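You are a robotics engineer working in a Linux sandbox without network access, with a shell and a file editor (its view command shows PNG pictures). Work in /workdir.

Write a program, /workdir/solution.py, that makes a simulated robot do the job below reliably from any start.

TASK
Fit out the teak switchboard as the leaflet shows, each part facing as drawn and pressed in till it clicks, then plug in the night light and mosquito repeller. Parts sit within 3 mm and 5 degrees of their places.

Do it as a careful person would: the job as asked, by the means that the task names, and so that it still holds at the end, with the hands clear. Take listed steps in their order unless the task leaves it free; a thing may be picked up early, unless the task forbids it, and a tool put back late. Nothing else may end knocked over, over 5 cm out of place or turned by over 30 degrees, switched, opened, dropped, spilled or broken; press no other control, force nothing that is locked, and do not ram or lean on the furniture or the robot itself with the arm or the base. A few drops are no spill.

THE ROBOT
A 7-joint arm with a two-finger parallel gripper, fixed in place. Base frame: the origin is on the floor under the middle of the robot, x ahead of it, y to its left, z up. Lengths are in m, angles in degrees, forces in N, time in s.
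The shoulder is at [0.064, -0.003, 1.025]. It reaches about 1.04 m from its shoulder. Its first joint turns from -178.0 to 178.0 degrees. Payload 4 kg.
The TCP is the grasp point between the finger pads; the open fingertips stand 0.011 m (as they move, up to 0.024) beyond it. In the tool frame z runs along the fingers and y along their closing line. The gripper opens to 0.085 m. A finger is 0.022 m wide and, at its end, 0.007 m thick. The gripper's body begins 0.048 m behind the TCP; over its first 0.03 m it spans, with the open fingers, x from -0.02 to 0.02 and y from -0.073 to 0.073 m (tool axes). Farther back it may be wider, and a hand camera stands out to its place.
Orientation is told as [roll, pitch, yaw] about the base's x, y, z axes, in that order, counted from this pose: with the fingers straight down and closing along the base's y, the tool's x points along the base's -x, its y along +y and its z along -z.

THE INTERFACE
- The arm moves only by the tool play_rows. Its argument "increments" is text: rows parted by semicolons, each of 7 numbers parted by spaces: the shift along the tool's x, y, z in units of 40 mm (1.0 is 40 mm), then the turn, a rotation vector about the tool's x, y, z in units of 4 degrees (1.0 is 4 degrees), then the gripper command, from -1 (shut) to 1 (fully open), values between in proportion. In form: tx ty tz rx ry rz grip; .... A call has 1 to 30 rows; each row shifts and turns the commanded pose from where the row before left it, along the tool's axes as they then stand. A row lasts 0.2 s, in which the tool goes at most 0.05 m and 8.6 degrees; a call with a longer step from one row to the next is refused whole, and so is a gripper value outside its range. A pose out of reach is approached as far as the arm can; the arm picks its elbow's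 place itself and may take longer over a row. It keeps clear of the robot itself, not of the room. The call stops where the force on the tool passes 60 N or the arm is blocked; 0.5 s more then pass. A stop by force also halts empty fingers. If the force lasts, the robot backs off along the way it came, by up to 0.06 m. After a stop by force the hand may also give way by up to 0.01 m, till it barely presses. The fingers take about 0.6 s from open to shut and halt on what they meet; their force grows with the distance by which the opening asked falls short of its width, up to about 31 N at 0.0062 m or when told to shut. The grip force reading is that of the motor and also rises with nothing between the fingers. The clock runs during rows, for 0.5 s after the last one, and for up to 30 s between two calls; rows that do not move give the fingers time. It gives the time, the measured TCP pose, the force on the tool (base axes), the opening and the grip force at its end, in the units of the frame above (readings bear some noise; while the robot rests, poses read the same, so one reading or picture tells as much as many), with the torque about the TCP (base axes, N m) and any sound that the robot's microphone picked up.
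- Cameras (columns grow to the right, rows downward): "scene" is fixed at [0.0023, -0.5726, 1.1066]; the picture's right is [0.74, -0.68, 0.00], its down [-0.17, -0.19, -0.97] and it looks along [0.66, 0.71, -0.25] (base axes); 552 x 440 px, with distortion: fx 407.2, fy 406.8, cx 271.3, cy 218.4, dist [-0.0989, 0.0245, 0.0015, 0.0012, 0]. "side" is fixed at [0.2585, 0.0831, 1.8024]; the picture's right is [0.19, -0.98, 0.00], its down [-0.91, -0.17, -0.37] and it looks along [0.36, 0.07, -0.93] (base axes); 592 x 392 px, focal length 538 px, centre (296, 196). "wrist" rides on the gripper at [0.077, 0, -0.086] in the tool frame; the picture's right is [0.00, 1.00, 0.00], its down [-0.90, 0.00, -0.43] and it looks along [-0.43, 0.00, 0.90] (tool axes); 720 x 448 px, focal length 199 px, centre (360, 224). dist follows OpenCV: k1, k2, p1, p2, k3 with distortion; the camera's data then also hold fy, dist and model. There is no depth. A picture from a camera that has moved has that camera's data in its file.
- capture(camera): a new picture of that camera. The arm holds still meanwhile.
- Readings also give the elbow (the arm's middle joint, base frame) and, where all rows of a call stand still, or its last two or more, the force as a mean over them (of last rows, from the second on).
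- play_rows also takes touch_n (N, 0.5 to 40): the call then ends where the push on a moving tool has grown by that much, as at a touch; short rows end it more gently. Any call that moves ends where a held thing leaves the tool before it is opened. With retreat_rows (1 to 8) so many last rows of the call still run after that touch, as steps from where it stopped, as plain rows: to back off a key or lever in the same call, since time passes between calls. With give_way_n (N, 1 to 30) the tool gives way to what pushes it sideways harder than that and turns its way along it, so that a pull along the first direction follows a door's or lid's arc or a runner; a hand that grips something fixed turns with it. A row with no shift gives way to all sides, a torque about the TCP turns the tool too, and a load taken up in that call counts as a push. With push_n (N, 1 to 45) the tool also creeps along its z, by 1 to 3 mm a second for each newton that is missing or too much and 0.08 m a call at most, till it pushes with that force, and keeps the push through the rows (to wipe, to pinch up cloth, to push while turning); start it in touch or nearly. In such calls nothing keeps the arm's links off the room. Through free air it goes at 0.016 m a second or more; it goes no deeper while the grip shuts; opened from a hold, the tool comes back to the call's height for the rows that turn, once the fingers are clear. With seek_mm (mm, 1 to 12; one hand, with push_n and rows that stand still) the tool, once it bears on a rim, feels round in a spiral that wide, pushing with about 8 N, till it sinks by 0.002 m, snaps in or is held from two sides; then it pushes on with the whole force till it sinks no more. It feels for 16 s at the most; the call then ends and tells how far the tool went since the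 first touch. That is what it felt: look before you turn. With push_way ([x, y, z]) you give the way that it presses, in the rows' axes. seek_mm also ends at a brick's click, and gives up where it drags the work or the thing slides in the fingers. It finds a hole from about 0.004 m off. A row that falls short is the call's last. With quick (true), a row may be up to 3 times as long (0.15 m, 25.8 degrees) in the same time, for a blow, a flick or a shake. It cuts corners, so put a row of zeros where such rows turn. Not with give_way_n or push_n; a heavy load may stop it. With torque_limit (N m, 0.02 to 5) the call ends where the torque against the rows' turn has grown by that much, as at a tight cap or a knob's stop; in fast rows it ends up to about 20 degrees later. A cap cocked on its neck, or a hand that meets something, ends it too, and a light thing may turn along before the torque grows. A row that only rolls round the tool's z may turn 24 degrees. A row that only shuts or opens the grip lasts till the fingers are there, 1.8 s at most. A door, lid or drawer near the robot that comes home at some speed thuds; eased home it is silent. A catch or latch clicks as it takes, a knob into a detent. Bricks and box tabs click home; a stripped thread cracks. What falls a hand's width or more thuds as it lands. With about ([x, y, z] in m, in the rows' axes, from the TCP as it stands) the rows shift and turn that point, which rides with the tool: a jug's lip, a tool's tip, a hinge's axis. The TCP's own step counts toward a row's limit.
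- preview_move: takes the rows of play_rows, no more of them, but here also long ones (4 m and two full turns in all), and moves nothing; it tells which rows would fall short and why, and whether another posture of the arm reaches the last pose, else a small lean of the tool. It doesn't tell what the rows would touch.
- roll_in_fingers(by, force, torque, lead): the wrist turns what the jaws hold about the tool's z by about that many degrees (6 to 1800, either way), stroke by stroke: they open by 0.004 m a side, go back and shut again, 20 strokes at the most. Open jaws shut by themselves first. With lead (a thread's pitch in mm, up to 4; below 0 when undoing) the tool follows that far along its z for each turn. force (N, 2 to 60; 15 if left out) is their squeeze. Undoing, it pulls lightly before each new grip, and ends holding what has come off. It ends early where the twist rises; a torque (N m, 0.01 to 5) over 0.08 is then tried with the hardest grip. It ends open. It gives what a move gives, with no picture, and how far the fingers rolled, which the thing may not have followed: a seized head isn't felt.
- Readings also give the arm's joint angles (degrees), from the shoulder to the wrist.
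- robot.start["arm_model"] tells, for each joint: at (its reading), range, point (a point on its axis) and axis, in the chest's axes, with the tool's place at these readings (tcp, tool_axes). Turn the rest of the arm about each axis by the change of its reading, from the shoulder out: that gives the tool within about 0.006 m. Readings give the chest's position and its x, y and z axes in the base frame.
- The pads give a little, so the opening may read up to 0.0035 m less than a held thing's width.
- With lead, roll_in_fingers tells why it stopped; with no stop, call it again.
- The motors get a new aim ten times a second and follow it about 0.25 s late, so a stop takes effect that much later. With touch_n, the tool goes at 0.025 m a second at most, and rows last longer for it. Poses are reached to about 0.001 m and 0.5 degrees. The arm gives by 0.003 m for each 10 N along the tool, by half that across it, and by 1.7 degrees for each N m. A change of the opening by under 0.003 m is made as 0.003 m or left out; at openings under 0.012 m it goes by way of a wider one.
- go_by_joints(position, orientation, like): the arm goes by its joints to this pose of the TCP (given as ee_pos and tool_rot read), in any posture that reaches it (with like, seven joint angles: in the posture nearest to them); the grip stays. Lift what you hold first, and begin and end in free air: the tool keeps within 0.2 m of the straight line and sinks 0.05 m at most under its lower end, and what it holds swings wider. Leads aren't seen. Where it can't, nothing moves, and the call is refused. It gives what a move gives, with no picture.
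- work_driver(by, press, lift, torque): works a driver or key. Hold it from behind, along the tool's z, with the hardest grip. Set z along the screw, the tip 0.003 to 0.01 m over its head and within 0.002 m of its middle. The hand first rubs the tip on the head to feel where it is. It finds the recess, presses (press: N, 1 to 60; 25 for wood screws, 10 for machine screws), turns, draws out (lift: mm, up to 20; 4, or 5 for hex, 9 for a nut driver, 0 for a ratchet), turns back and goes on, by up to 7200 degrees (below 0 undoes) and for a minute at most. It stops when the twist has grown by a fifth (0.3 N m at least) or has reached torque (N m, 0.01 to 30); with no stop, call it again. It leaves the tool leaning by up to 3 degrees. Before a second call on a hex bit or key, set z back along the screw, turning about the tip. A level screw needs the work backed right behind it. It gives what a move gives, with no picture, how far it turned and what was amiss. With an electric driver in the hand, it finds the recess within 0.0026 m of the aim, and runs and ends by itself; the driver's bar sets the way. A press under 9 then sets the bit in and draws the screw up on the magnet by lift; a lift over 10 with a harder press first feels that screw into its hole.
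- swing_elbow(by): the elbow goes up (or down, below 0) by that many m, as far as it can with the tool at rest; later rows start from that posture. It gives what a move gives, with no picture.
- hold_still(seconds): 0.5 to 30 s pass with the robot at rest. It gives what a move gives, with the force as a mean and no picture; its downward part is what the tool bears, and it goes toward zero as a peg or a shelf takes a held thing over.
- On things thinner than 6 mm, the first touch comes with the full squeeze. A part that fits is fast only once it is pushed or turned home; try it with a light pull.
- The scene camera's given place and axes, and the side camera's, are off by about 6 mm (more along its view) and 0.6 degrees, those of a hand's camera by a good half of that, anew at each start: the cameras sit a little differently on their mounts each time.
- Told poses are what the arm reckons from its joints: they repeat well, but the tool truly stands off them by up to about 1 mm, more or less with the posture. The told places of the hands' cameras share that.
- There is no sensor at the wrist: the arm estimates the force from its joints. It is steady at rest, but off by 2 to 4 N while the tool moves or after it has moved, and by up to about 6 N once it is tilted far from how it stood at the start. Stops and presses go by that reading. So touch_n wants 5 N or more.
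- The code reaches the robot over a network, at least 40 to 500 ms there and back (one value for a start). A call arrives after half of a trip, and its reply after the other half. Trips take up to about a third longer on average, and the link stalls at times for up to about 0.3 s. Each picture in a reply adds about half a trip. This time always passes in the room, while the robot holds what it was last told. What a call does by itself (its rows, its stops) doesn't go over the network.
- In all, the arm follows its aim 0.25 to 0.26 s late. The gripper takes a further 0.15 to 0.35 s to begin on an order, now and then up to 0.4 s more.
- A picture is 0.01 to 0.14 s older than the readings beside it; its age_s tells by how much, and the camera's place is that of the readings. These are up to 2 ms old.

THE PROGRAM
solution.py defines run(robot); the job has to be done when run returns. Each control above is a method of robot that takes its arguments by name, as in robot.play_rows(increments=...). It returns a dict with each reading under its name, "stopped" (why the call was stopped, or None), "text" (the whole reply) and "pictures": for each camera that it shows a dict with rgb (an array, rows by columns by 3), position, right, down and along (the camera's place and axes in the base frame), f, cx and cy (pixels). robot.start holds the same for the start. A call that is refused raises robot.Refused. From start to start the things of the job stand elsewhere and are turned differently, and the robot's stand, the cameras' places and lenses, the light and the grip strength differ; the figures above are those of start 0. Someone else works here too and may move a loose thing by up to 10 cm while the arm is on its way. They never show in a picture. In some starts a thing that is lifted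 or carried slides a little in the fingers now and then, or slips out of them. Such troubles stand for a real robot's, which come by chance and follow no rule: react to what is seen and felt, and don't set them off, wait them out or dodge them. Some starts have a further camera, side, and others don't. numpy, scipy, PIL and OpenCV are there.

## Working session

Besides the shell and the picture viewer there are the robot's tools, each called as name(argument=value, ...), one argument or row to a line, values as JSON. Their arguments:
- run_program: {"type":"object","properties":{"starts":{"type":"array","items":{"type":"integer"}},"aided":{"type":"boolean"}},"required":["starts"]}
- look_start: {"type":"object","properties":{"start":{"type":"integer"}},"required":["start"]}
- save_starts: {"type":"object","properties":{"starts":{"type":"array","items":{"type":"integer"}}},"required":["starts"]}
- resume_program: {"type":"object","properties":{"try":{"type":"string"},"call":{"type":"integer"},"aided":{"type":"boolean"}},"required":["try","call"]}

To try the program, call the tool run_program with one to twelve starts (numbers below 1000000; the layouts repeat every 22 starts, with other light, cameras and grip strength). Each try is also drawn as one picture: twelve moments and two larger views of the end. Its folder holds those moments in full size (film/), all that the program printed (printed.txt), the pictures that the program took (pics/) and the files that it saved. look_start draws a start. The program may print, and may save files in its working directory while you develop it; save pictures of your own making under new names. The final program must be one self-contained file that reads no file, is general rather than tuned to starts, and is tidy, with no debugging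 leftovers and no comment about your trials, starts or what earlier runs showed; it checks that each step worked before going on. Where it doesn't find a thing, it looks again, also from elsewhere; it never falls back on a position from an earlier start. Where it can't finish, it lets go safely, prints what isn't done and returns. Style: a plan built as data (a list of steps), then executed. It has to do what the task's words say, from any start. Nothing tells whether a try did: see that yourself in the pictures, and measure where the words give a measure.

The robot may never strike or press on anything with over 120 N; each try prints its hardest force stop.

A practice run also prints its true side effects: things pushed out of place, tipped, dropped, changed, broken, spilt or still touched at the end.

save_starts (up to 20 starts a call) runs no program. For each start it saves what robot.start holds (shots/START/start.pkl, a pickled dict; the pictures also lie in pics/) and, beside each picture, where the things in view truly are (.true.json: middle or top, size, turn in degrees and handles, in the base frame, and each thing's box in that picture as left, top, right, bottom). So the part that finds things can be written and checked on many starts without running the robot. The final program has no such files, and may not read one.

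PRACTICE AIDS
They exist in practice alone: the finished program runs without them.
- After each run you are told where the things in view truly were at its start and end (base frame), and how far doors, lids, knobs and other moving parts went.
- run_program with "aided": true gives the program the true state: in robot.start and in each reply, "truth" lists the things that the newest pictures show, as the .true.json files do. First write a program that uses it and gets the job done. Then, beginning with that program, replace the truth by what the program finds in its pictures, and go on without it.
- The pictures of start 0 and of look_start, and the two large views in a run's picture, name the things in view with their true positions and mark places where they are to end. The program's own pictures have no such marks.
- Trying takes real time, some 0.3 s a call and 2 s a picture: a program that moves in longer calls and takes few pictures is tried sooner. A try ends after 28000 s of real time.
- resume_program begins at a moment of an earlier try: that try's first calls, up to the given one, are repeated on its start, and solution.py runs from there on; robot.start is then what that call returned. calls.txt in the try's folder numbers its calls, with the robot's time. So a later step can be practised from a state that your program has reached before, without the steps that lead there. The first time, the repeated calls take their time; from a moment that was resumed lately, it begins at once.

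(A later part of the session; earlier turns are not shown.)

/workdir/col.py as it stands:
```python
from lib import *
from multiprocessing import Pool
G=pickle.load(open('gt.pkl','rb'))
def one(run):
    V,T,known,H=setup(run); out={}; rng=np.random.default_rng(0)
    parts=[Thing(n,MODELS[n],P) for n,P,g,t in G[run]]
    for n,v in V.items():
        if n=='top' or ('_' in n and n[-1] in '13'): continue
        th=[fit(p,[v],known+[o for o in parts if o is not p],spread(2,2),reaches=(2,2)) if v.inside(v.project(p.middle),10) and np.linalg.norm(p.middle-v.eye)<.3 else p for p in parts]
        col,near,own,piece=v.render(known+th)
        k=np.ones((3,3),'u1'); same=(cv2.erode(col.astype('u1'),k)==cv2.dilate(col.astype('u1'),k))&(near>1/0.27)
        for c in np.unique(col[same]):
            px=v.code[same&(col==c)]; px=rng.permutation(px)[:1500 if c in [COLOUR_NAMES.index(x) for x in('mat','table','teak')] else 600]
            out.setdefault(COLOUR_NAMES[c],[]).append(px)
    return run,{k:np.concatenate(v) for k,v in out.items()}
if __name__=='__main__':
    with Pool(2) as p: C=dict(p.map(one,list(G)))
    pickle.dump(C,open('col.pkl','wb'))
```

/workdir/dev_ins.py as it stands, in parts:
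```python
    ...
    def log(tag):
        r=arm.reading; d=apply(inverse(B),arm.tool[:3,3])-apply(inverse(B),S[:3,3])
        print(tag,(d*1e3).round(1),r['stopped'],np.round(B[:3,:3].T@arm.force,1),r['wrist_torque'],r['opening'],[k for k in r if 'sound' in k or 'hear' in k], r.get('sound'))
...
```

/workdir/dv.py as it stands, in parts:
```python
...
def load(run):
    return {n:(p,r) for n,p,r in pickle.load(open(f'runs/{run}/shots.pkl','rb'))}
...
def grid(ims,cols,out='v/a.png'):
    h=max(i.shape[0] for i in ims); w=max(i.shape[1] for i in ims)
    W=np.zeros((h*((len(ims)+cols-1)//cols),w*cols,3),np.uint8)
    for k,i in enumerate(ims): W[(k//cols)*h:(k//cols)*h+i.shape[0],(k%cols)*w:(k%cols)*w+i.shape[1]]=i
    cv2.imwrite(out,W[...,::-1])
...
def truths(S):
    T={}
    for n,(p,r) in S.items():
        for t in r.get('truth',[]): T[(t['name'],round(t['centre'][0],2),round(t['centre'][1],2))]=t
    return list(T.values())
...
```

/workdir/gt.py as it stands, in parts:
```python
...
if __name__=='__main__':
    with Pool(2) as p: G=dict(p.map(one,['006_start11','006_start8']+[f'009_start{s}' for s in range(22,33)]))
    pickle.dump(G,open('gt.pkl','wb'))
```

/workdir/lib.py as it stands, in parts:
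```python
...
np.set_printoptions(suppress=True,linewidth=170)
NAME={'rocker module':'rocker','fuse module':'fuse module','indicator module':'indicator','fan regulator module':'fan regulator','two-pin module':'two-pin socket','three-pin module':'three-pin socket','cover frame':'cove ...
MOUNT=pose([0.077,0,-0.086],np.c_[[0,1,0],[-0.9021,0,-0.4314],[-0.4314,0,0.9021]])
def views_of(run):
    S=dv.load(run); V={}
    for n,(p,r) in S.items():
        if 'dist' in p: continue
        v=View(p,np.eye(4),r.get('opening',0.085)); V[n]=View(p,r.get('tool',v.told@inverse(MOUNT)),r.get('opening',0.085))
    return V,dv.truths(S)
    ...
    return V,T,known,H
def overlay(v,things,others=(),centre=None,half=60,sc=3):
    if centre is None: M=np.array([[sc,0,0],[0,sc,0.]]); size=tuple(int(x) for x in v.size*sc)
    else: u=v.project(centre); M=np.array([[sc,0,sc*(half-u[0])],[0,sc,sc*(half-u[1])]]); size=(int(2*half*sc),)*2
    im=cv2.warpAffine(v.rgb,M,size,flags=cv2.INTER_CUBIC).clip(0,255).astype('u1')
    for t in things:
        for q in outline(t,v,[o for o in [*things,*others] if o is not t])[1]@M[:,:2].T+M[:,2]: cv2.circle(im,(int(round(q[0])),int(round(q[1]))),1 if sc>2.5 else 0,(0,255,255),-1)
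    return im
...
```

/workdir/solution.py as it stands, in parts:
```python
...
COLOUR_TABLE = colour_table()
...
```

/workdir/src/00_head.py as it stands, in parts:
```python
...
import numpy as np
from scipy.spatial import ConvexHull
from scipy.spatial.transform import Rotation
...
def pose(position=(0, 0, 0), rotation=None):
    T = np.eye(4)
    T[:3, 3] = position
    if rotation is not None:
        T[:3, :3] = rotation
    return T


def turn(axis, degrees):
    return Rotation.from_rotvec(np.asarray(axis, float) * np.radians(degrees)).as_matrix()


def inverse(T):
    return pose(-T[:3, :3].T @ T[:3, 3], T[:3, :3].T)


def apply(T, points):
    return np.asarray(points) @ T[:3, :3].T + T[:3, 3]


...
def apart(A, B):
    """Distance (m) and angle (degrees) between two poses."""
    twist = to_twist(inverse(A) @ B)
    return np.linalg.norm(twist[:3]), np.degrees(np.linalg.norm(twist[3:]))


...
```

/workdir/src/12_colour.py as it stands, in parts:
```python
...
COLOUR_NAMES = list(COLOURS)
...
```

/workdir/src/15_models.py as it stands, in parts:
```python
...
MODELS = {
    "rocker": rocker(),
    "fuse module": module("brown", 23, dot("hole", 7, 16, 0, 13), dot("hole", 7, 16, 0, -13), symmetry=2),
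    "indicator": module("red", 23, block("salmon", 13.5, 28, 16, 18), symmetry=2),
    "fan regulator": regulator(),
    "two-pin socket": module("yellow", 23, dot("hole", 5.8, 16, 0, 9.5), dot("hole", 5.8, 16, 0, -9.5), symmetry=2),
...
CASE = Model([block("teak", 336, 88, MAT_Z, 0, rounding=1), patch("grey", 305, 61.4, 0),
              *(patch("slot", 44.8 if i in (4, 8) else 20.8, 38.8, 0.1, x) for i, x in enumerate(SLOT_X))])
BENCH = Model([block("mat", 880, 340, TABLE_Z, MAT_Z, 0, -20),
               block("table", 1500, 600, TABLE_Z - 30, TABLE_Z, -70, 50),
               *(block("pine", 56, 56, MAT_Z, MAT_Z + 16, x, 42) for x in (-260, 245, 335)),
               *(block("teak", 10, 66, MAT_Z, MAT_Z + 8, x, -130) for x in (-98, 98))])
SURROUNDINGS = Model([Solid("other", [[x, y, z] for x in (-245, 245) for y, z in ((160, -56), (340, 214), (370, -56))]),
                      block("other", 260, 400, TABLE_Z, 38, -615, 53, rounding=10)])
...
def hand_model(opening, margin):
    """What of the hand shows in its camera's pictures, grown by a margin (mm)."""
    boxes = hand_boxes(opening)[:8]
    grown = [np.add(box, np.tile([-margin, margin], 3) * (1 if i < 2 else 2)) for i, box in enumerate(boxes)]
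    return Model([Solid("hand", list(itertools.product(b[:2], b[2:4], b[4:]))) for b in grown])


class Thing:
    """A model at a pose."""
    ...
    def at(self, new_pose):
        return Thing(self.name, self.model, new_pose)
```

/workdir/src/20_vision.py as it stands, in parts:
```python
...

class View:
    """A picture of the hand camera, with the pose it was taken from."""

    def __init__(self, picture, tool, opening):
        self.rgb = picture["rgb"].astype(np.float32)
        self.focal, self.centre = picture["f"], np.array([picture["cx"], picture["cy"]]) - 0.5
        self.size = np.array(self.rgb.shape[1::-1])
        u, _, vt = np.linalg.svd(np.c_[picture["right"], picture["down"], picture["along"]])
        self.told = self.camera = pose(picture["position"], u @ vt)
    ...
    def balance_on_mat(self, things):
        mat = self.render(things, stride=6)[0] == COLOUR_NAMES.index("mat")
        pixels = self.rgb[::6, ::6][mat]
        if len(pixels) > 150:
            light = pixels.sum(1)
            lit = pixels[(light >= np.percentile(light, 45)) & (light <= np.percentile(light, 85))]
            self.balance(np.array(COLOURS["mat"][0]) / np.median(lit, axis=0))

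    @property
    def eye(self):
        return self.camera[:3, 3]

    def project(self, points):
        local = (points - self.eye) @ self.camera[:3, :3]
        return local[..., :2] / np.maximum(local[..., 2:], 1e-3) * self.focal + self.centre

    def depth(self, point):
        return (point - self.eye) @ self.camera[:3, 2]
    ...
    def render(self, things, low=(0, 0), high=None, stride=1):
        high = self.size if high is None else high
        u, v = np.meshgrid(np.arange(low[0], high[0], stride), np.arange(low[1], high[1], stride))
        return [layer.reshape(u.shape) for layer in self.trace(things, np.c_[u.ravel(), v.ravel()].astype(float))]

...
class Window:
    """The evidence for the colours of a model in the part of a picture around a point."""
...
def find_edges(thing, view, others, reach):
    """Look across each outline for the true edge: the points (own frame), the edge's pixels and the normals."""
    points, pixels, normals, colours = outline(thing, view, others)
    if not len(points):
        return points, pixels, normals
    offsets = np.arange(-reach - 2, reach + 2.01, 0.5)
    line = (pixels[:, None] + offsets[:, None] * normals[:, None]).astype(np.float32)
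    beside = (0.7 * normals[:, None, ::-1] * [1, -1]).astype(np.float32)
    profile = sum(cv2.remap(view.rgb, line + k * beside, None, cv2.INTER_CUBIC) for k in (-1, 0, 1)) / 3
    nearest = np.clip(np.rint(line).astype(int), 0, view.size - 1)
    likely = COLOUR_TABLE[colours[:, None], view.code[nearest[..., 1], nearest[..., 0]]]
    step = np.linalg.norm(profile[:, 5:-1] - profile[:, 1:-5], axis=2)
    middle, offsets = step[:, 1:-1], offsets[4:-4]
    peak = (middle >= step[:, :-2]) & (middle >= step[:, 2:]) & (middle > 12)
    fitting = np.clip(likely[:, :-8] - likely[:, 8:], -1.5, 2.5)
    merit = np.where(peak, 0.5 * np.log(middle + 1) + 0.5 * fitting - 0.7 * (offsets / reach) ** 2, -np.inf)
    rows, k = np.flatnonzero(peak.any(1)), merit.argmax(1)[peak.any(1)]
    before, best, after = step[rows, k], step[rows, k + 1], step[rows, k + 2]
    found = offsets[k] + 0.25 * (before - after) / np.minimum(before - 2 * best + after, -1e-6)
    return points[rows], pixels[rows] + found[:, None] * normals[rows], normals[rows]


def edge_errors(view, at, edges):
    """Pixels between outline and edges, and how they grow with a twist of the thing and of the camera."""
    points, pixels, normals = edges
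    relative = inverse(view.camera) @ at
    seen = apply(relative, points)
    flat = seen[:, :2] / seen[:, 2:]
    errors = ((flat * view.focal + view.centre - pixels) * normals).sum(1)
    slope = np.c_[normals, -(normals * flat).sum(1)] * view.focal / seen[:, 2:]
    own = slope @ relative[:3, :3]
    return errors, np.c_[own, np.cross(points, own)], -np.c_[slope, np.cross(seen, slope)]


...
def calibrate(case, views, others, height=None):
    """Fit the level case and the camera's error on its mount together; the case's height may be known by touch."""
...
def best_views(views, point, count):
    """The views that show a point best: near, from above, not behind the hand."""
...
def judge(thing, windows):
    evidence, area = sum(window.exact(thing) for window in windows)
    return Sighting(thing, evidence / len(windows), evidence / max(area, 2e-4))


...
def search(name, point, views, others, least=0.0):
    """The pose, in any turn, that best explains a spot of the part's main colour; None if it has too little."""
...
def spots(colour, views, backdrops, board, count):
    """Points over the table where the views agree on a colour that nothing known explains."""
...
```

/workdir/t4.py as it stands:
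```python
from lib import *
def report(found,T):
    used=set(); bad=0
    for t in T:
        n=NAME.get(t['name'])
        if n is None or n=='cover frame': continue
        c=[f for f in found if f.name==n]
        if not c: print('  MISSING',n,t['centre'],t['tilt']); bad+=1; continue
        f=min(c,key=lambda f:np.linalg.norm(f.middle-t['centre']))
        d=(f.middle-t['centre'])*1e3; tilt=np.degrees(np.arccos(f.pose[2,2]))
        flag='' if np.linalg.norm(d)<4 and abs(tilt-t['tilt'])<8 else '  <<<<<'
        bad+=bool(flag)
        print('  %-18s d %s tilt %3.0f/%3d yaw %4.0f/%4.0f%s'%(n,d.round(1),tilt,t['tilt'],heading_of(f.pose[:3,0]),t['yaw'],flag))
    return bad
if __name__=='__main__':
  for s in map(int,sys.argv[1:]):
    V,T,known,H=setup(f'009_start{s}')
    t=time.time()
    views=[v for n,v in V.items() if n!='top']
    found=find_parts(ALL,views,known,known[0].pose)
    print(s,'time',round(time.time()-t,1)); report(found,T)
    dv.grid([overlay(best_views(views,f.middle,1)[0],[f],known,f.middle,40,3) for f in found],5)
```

View /workdir/v/a.png

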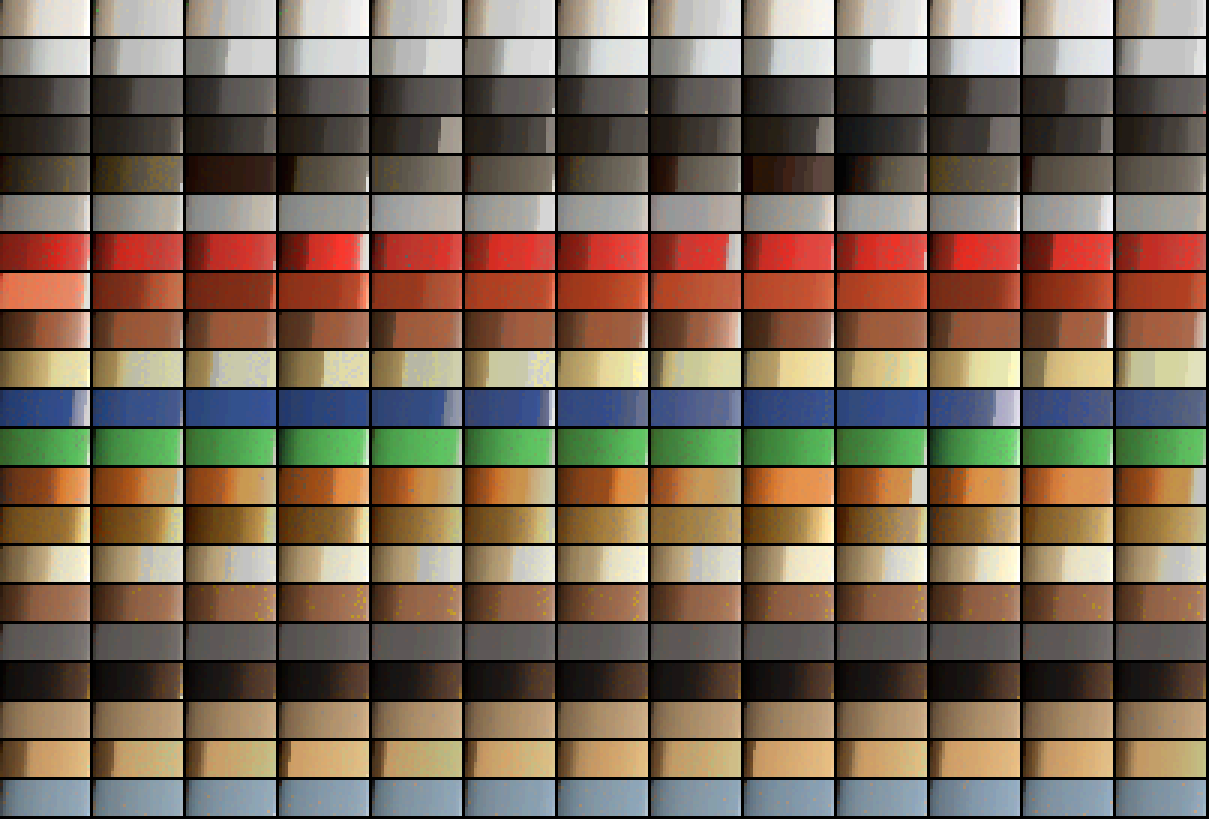

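```bash
cd /workdir && cat > t8.py <<'EOF'
from lib import *
for run in ['006_start11','009_start22','009_start23','009_start27','009_start29']:
    V,T=views_of(run); fr=[t for t in T if t['name']=='cover frame'][0]
    B=pose(fr['centre'],turn(Z,fr['yaw']))@pose([0,0.13,0.03]); th=[Thing('case',CASE,B),Thing('bench',BENCH,B)]
    out=[]
    for n,v in list(V.items())[:24]:
        px=v.rgb[::6,::6][v.render(th,stride=6)[0]==COLOUR_NAMES.index('mat')]; l=px.sum(1)
        out.append(n+str(np.median(px[(l>=np.percentile(l,45))&(l<=np.percentile(l,85))],0).astype(int).tolist())+'/%d'%v.rgb.mean())
    print(run,' '.join(out))
EOF
python3 t8.py
```

```text
006_start11 top[207, 172, 132]/119 sv0[196, 164, 126]/108 sv1[190, 159, 121]/109 sv2[181, 152, 116]/102 sv3[198, 165, 127]/112 sv4[189, 158, 120]/106 sv5[192, 161, 123]/112 sv6[208, 173, 132]/123 case0[174, 144, 109]/102 case1[192, 162, 122]/115 case2[168, 143, 109]/96 case3[178, 149, 114]/105 case4[174, 145, 110]/99 case5[178, 146, 108]/105 case6[180, 149, 114]/116 case7[174, 145, 110]/101 case8[177, 148, 113]/96 case9[202, 168, 128]/117 case10[167, 140, 106]/114 rocker0_0[185, 154, 118]/103 rocker0_1[177, 148, 113]/103 rocker0_2[193, 162, 126]/109 rocker0_3[195, 161, 121]/121 rocker1_0[198, 164, 128]/113
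009_start22 top[205, 183, 150]/125 case0[195, 173, 141]/126 case1[206, 184, 150]/127 case2[175, 155, 122]/115 case3[206, 183, 147]/127 case4[192, 171, 136]/110 sv0[201, 178, 145]/134 sv1[212, 188, 153]/134 sv2[197, 175, 142]/130 sv3[199, 176, 143]/132 sv4[225, 201, 166]/143 sv5[206, 183, 149]/133 sv6[185, 165, 133]/115 sv7[198, 175, 142]/125 sv8[190, 167, 135]/125
009_start23 top[210, 176, 135]/120 case0[216, 181, 138]/134 case1[192, 162, 124]/111 case2[178, 147, 109]/110 case3[181, 153, 115]/112 case4[207, 173, 131]/111 sv0[203, 170, 130]/127 sv1[200, 167, 127]/117 sv2[187, 156, 118]/114 sv3[195, 162, 123]/121 sv4[204, 172, 134]/122 sv5[178, 149, 113]/108 sv6[204, 171, 131]/119 sv7[192, 161, 121]/113 sv8[193, 161, 121]/114
009_start27 top[219, 182, 149]/128 case0[222, 184, 150]/139 case1[205, 170, 137]/123 case2[178, 147, 117]/119 case3[204, 168, 134]/125 case4[193, 159, 129]/113 sv0[210, 174, 142]/127 sv1[207, 170, 138]/125 sv2[213, 176, 143]/134 sv3[226, 186, 150]/144 sv4[219, 182, 150]/133 sv5[199, 165, 134]/122 sv6[217, 180, 147]/127 sv7[192, 158, 126]/113 sv8[191, 157, 126]/118
009_start29 top[190, 166, 132]/113 case0[184, 161, 127]/118 case1[164, 143, 112]/99 case2[173, 148, 114]/111 case3[172, 148, 114]/103 case4[173, 150, 117]/94 sv0[202, 176, 138]/132 sv1[186, 161, 127]/117 sv2[205, 179, 141]/133 sv3[197, 172, 136]/129 sv4[202, 177, 142]/126 sv5[187, 163, 129]/118 sv6[194, 169, 132]/118 sv7[180, 157, 122]/113 sv8[190, 164, 128]/122
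```

```bash
cd /workdir && python3 - <<'EOF'
s=open('col.py').read()
s=s.replace("px=v.code[same&(col==c)]","px=v.rgb[same&(col==c)].astype('u1')")
s=s.replace("    return run,{k:np.concatenate(v) for k,v in out.items()}","""    mat=np.concatenate([v.rgb[::6,::6][v.render(known,stride=6)[0]==COLOUR_NAMES.index('mat')] for n,v in V.items() if n[:2] in('sv','ca')])
    return run,dict({k:np.concatenate(v) for k,v in out.items()},light=np.median(mat,0))""")
open('col.py','w').write(s)
EOF
cat > col2.py <<'EOF'
from lib import *
C=pickle.load(open('col.pkl','rb'))
print([C[r]['light'].tolist() for r in C])
for n in COLOUR_NAMES[:-2]:
    raw=np.concatenate([C[r][n] for r in C if n in C[r]]).astype('f'); px=np.concatenate([C[r][n]*np.array([170,142,108])/C[r]['light'] for r in C if n in C[r]])
    o=np.argsort(px[:,1]+px[:,2]+px[:,0]); k=len(o); out=[]
    for a,b in((0.01,.05),(.1,.2),(.25,.35),(.45,.55),(.65,.75),(.85,.95),(.98,.995)):
        i=o[int(a*k):int(b*k)]; ok=raw[i].max(1)<253
        out.append('%s%s'%(tuple(np.median(px[i][ok] if ok.sum()>20 else px[i],0).astype(int).tolist()),'' if ok.mean()>.9 else '*%.1f'%ok.mean()))
    print(n,' '.join(out).replace(', ',','))
EOF
export OMP_NUM_THREADS=1 OPENBLAS_NUM_THREADS=1; python3 col.py; python3 col2.py
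```

```text
[[172.0, 143.0, 107.0], [188.0, 163.0, 129.0], [186.0, 165.0, 131.0], [182.0, 151.0, 113.0], [194.0, 167.0, 133.0], [190.0, 161.0, 125.0], [173.0, 147.0, 113.0], [194.0, 160.0, 127.0], [160.0, 134.0, 102.0], [174.0, 151.0, 117.0], [172.0, 140.0, 100.0], [178.0, 145.0, 109.0], [196.0, 165.0, 130.0]]
white (122,110,93) (164,150,133) (204,195,179) (227,219,208)*0.1 (233,229,226)*0.8 (246,242,242)*0.5 (262,260,257)*0.2
ice (110,107,102) (132,129,125) (165,165,162) (208,212,216)*0.4 (215,221,225)*0.4 (231,235,239)*0.8 (246,252,255)*0.3
dark (32,26,21) (43,38,33) (52,47,43) (85,82,80) (97,94,92) (110,105,104) (132,127,124)
black (26,21,15) (35,29,23) (42,36,30) (54,50,46) (69,64,60) (101,95,90) (155,148,142)
hole (26,10,2) (48,38,25) (70,61,48) (89,82,71) (106,99,87) (126,118,108) (161,153,144)
steel (111,109,105) (135,132,128) (145,146,145) (158,159,158) (171,170,166) (195,189,184) (243,240,241)*0.6
red (83,21,12) (130,32,22) (170,45,34) (218,49,41)*0.8 (218,62,55)*0.7 (228,80,73)*0.7 (238,187,185)*0.1
salmon (109,37,18) (134,48,24) (157,56,29) (180,70,38) (235,117,81)*0.9 (246,143,110)*0.5 (252,250,248)*0.0
brown (61,36,20) (86,52,32) (116,74,48) (157,90,60) (164,98,68) (179,125,103) (234,211,199)*0.7
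yellow (111,92,56) (147,124,78) (182,159,106) (221,211,159)*0.8 (231,220,171)*0.4 (243,234,184)*0.4 (252,252,213)*0.0
blue (40,60,109) (47,69,122) (48,74,133) (53,80,142) (61,87,146) (97,108,154) (241,239,253)*0.7
green (43,87,41) (60,121,56) (68,142,68) (79,167,82) (90,188,95) (105,207,110) (183,239,185)*0.3
orange (88,45,16) (124,62,22) (152,77,27) (204,116,50) (228,150,84)*0.8 (227,174,125)*0.4 (238,233,219)*0.1
brass (83,39,2) (106,68,22) (125,86,32) (145,105,47) (174,136,74) (222,191,131)*0.5 (252,239,187)*0.1
cream (100,80,53) (140,119,85) (174,153,116) (211,198,165) (230,225,200)*0.2 (245,240,217)*0.4 (262,255,227)*0.2
teak (58,36,21) (85,53,33) (113,74,49) (147,100,73) (159,110,81) (173,127,100) (190,151,131)
grey (76,71,68) (89,86,85) (93,90,89) (97,94,93) (102,98,97) (111,107,105) (129,125,122)
slot (9,6,4) (18,15,14) (23,20,19) (31,26,24) (64,45,35) (89,64,50) (117,87,59)
mat (93,75,55) (132,108,81) (151,126,95) (170,142,108) (184,154,119) (200,169,133) (218,186,147)
pine (74,50,27) (116,84,50) (203,160,108) (217,173,118) (224,184,129)*0.8 (236,196,140)*0.6 (250,210,153)*0.1
table (85,96,106) (111,130,144) (123,143,159) (132,154,173) (140,163,183) (152,175,195) (167,191,213)
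```

```bash
cd /workdir && cat > src/12_colour.py <<'EOF'
# Each material's shades from deep shadow to gloss, under a light that shows the wooden mat as MAT_COLOUR.
MAT_COLOUR = np.array([170, 142, 108])
SHADES = {
    "white": [(120, 108, 92), (185, 172, 155), (228, 222, 214), (250, 246, 244), (300, 296, 292)],
    "ice": [(110, 107, 102), (165, 165, 162), (215, 220, 226), (240, 246, 252), (285, 292, 300)],
    "dark": [(32, 26, 21), (50, 45, 41), (85, 82, 80), (100, 97, 95), (128, 124, 121)],
    "black": [(26, 21, 15), (40, 35, 30), (54, 50, 46), (75, 70, 66), (150, 143, 138)],
    "hole": [(26, 14, 6), (60, 50, 36), (95, 88, 76), (140, 132, 122)],
    "steel": [(110, 108, 104), (155, 155, 154), (205, 200, 196)],
    "red": [(85, 21, 12), (150, 36, 26), (215, 42, 36), (255, 65, 58), (275, 150, 145)],
    "salmon": [(110, 37, 18), (160, 57, 29), (235, 112, 76), (275, 150, 115)],
    "brown": [(62, 36, 20), (100, 60, 38), (155, 88, 58), (168, 102, 72), (215, 180, 165)],
    "yellow": [(112, 92, 56), (175, 152, 98), (222, 208, 148), (255, 244, 180), (285, 278, 225)],
    "blue": [(40, 60, 110), (52, 80, 142), (110, 120, 165)],
    "green": [(43, 87, 41), (68, 142, 68), (88, 186, 92), (125, 220, 128)],
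    "orange": [(90, 45, 16), (150, 75, 26), (215, 115, 45), (270, 155, 78), (290, 210, 160)],
    "brass": [(83, 42, 6), (125, 86, 32), (175, 136, 70), (245, 210, 135)],
    "cream": [(100, 80, 53), (170, 150, 112), (220, 208, 175), (255, 248, 220), (295, 288, 258)],
    "teak": [(58, 36, 21), (105, 68, 45), (148, 100, 73), (175, 128, 102)],
    "grey": [(80, 76, 73), (97, 94, 93), (120, 116, 114)],
    "slot": [(9, 6, 4), (22, 19, 18), (36, 28, 25), (100, 72, 52)],
    "mat": [(75, 60, 44), (135, 110, 83), (165, 138, 105), (182, 152, 117), (212, 180, 141)],
    "pine": [(74, 50, 27), (150, 112, 70), (212, 168, 114), (228, 186, 130), (256, 214, 156)],
    "table": [(70, 80, 90), (118, 138, 153), (135, 158, 177), (168, 192, 214)],
}
COLOURS = [*SHADES, "other", "hand"]
MAT, OTHER, HAND = (COLOURS.index(name) for name in ("mat", "other", "hand"))
LEVELS = 52


def colour_code(rgb):
    return (np.clip(rgb, 0, 255) // 5).astype(np.int32) @ np.array([LEVELS ** 2, LEVELS, 1], np.int32)


def colour_table(mat_colour, cast_doubt=0.015):
    """The log likelihood of each material for each colour code, under the light that gives the mat this colour."""
    rng, rows, count = np.random.default_rng(0), [], 40000
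    for shades in map(np.array, SHADES.values()):
        along = rng.uniform(0, len(shades) - 1, count)
        rgb = np.stack([np.interp(along, range(len(shades)), channel) for channel in shades.T], axis=1)
        rgb += rng.normal(size=(count, 3)) * (cast_doubt * rgb + 0.03 * np.ptp(rgb, axis=1, keepdims=True))
        rgb *= np.exp(rng.normal(0, 0.1, (count, 1))) * mat_colour / MAT_COLOUR
        counts = np.bincount(colour_code(rgb), minlength=LEVELS ** 3).reshape([LEVELS] * 3).astype(np.float32)
        row = (0.9 * gaussian_filter(counts, 0.55) + 0.1 * gaussian_filter(counts, 1.7)).ravel()
        rows.append(row / row.mean())
    rows += [0.3 * np.max(rows, axis=0)] * 2
    return np.log(np.array(rows) + 2)


EOF
sed -i 's/^from scipy.spatial import ConvexHull/from scipy.ndimage import gaussian_filter\nfrom scipy.spatial import ConvexHull/' src/00_head.py
sed -i 's/COLOUR_NAMES/COLOURS/g' src/*.py *.py
python3 - <<'EOF'
s=open('src/20_vision.py').read()
a=s.index('class View:'); b=s.index('    @property\n    def eye')
s=s[:a]+'''class Camera:
    """What is known of the hand camera: its error on the mount, and how it shows colours."""

    def __init__(self):
        self.mount, self.doubt, self.table = np.eye(4), 6, colour_table(1.05 * MAT_COLOUR, 0.05)

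    def balance(self, views, things):
        mat = np.vstack([view.rgb[::8, ::8][view.render(things, stride=8)[0] == MAT] for view in views])
        self.table = colour_table(np.median(mat, axis=0))


class View:
    """A picture of the hand camera, with the pose it was taken from."""

    def __init__(self, camera, picture, tool, opening):
        self.rgb = picture["rgb"].astype(np.float32)
        self.focal, self.centre = picture["f"], np.array([picture["cx"], picture["cy"]]) - 0.5
        self.size, self.code = np.array(self.rgb.shape[1::-1]), colour_code(self.rgb)
        u, _, vt = np.linalg.svd(np.c_[picture["right"], picture["down"], picture["along"]])
        self.told, self.tool, self.opening = pose(picture["position"], u @ vt), tool, opening
        self.correct(camera)

    def correct(self, camera):
        self.pose, self.table = self.told @ camera.mount, camera.table
        self.hand = Thing("hand", hand_model(self.opening, camera.doubt), self.tool)

'''+s[b:]
s=s.replace('self.camera[','self.pose[').replace('view.camera','view.pose')
s=s.replace('''        usual = np.maximum(COLOUR_TABLE[expected, code], COLOUR_TABLE[COLOURS.index("mat"), code] - 1.5)
        return np.clip(COLOUR_TABLE[colour, code] - usual''','''        usual = np.maximum(self.table[expected, code], self.table[MAT, code] - 1.5)
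        return np.clip(self.table[colour, code] - usual''')
s=s.replace('COLOUR_TABLE[colours','view.table[colours')
open('src/20_vision.py','w').write(s)
s=open('lib.py').read()
a=s.index('def views_of'); b=s.index('def overlay')
s=s[:a]+'''CAM0=Camera()
def views_of(run):
    S=dv.load(run); V={}
    for n,(p,r) in S.items():
        if 'dist' in p: continue
        v=View(CAM0,p,np.eye(4),r.get('opening',0.085)); V[n]=View(CAM0,p,r.get('tool',v.told@inverse(MOUNT)),r.get('opening',0.085))
    return V,dv.truths(S)
import os,copy
def setup(run):
    V,T=views_of(run); fr=[t for t in T if t['name']=='cover frame'][0]
    B=pose(fr['centre'],turn(Z,fr['yaw']))@pose([0,0.13,0.03]); case=Thing('case',CASE,B)
    cv=[v for n,v in V.items() if n.startswith('case') or n.startswith('sv')]
    cam=copy.copy(CAM0); cam.balance(cv,[case,Thing('bench',BENCH,B)])
    for v in cv: v.correct(cam)
    f=f'runs/{run}/cal.pkl'
    if not os.path.exists(f):
        case,H=calibrate(case,cv,[],0.791); pickle.dump((case.pose,H),open(f,'wb'))
    B,H=pickle.load(open(f,'rb')); case=case.at(B); cam.mount=H; cam.doubt=1.2
    known=[case,Thing('bench',BENCH,B),Thing('sur',SURROUNDINGS,B),Thing('cover frame',MODELS['cover frame'],B@pose([0,-0.13,-0.036]))]
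    for v in V.values(): v.correct(cam)
    return V,T,known,H
'''+s[b:]
open('lib.py','w').write(s)
EOF
export OMP_NUM_THREADS=1 OPENBLAS_NUM_THREADS=1; python3 -m cProfile -s cumtime t4.py 22 | head -45
```

```text
22 time 46.3
  rocker             d [-0.7 -0.1  0.1] tilt   0/  0 yaw  -90/ -90
  rocker             d [-0.3 -0.3  0.4] tilt  89/ 90 yaw   70/ 129
  rocker             d [-0.3 -0.2  0.4] tilt  90/ 90 yaw  -72/-148
  rocker             d [-1.  -0.8  0.9] tilt  91/ 90 yaw  -10/ 134
  fuse module        d [-1.   0.1 -0.3] tilt  86/ 85 yaw  -53/ -46
  indicator          d [-0.6 -0.2 -0.5] tilt  85/ 85 yaw -122/  64
  fan regulator      d [-0.8 -0.2  0.6] tilt   1/  0 yaw  -96/ -96
  two-pin socket     d [112.1 602.8 -24.9] tilt  14/ 85 yaw    3/   7  <<<<<
  MISSING three-pin socket [0.482, -0.02, 0.757] 79
  fuse carrier       d [-0.6 -0.2 -0.5] tilt 103/102 yaw -178/   1
  regulator cap      d [-0.7 -0.8 -0.5] tilt   1/  0 yaw   10/-176
  night light        d [-0.4 -1.1 -0.3] tilt   0/  0 yaw  -90/ -90
  mosquito repeller  d [-0.7 -1.2 -1.3] tilt  89/ 90 yaw  161/  14
         9285745 function calls (9258328 primitive calls) in 50.657 seconds

   Ordered by: cumulative time

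   ncalls  tottime  percall  cumtime  percall filename:lineno(function)
    402/1    0.005    0.000   50.659   50.659 {built-in method builtins.exec}
        1    0.001    0.001   50.659   50.659 t4.py:1(<module>)
        1    0.002    0.002   46.346   46.346 20_vision.py:342(find_parts)
       50    0.037    0.001   37.290    0.746 20_vision.py:286(search)
     4963    0.077    0.000   23.150    0.005 {built-in method builtins.sum}
     6450    6.874    0.001   17.585    0.003 20_vision.py:90(rough)
      236    0.224    0.001   11.890    0.050 20_vision.py:192(fit)
      235    0.342    0.001   11.214    0.048 20_vision.py:262(climb)
     3817    2.007    0.001   11.191    0.003 20_vision.py:43(trace)
     8415    0.026    0.000   10.331    0.001 20_vision.py:272(<genexpr>)
    15758    7.370    0.000    9.528    0.001 10_solid.py:47(cast)
     2562    0.769    0.000    8.872    0.003 20_vision.py:149(find_edges)
      873    0.020    0.000    7.689    0.009 20_vision.py:61(render)
        8    2.222    0.278    7.580    0.948 20_vision.py:311(spots)
      200    0.003    0.000    7.390    0.037 20_vision.py:294(<genexpr>)
     2574    1.111    0.000    6.753    0.003 20_vision.py:119(outline)
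    32499    6.540    0.000    6.563    0.000 20_vision.py:33(project)
       46    0.001    0.000    6.112    0.133 20_vision.py:278(face)
   372883    4.739    0.000    4.739    0.000 {method 'reduce' of 'numpy.ufunc' objects}
      236    0.007    0.000    4.474    0.019 20_vision.py:257(judge)
      931    0.003    0.000    4.462    0.005 20_vision.py:258(<genexpr>)
      695    0.092    0.000    4.459    0.006 20_vision.py:106(exact)
       10    0.002    0.000    3.437    0.344 functools.py:1009(__get__)
       10    0.614    0.061    3.436    0.344 15_models.py:13(silhouettes)
    10332    0.336    0.000    2.655    0.000 20_vision.py:171(edge_errors)
        1    0.001    0.001    2.477    2.477 lib.py:15(setup)
```

```bash
cd /workdir && cat > t9.py <<'EOF'
from lib import *
G=pickle.load(open('gt.pkl','rb'))
run='009_start'+sys.argv[1]
V,T,known,H=setup(run); views=[v for n,v in V.items() if n!='top']; B=known[0].pose
backdrops=[v.render(known,stride=2)[:2] for v in views]; ims=[]
for n,P,g,t in G[run]:
    if not any(n.startswith(a) for a in sys.argv[2:]): continue
    th=Thing(n,MODELS[n],P); c=th.model.solids[0].colour; m=apply(P,th.model.solids[0].middle)
    sp=spots(c,views,backdrops,B,10); d=[round(np.linalg.norm(p-m)*1e3) for p in sp]
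    vs=best_views(views,m,4); W=[Window(v,th.model,m,known,0.025) for v in vs]; j=judge(th,W)
    s=search(n,sp[np.argmin(d)],views,known)
    print(n,d,'truth',round(j.evidence*1e4,1),round(j.match,2),'found',s and (round(s.evidence*1e4,1),round(s.match,2),np.round(apart(s.thing.pose,P),3)))
    for v,w in zip(vs,W):
        ims.append(overlay(v,[th],known,th.middle,50,3))
    for v,w in zip(vs,W):
        e=np.zeros(v.code.shape); e[w.low[1]:w.high[1],w.low[0]:w.high[0]]=w.maps[th.model.colours.index(COLOURS.index(c))]
        v2=copy.copy(v); v2.rgb=np.repeat((128+31*e)[...,None],3,2).astype('f'); ims.append(overlay(v2,[],known,th.middle,50,3))
dv.grid(ims,4)
EOF
export OMP_NUM_THREADS=1 OPENBLAS_NUM_THREADS=1; python3 t9.py 22 two three
```

```text
two-pin socket [610, 540, 97, 496, 121, 11, 574, 496, 604, 113] truth 57.9 3.19 found (np.float64(53.1), np.float64(3.2), array([0.   , 0.193]))
three-pin socket [447, 605, 505, 269, 111, 523, 551, 531, 526, 136] truth 51.4 2.3 found (np.float64(46.4), np.float64(3.05), array([  0.118, 160.019]))
```

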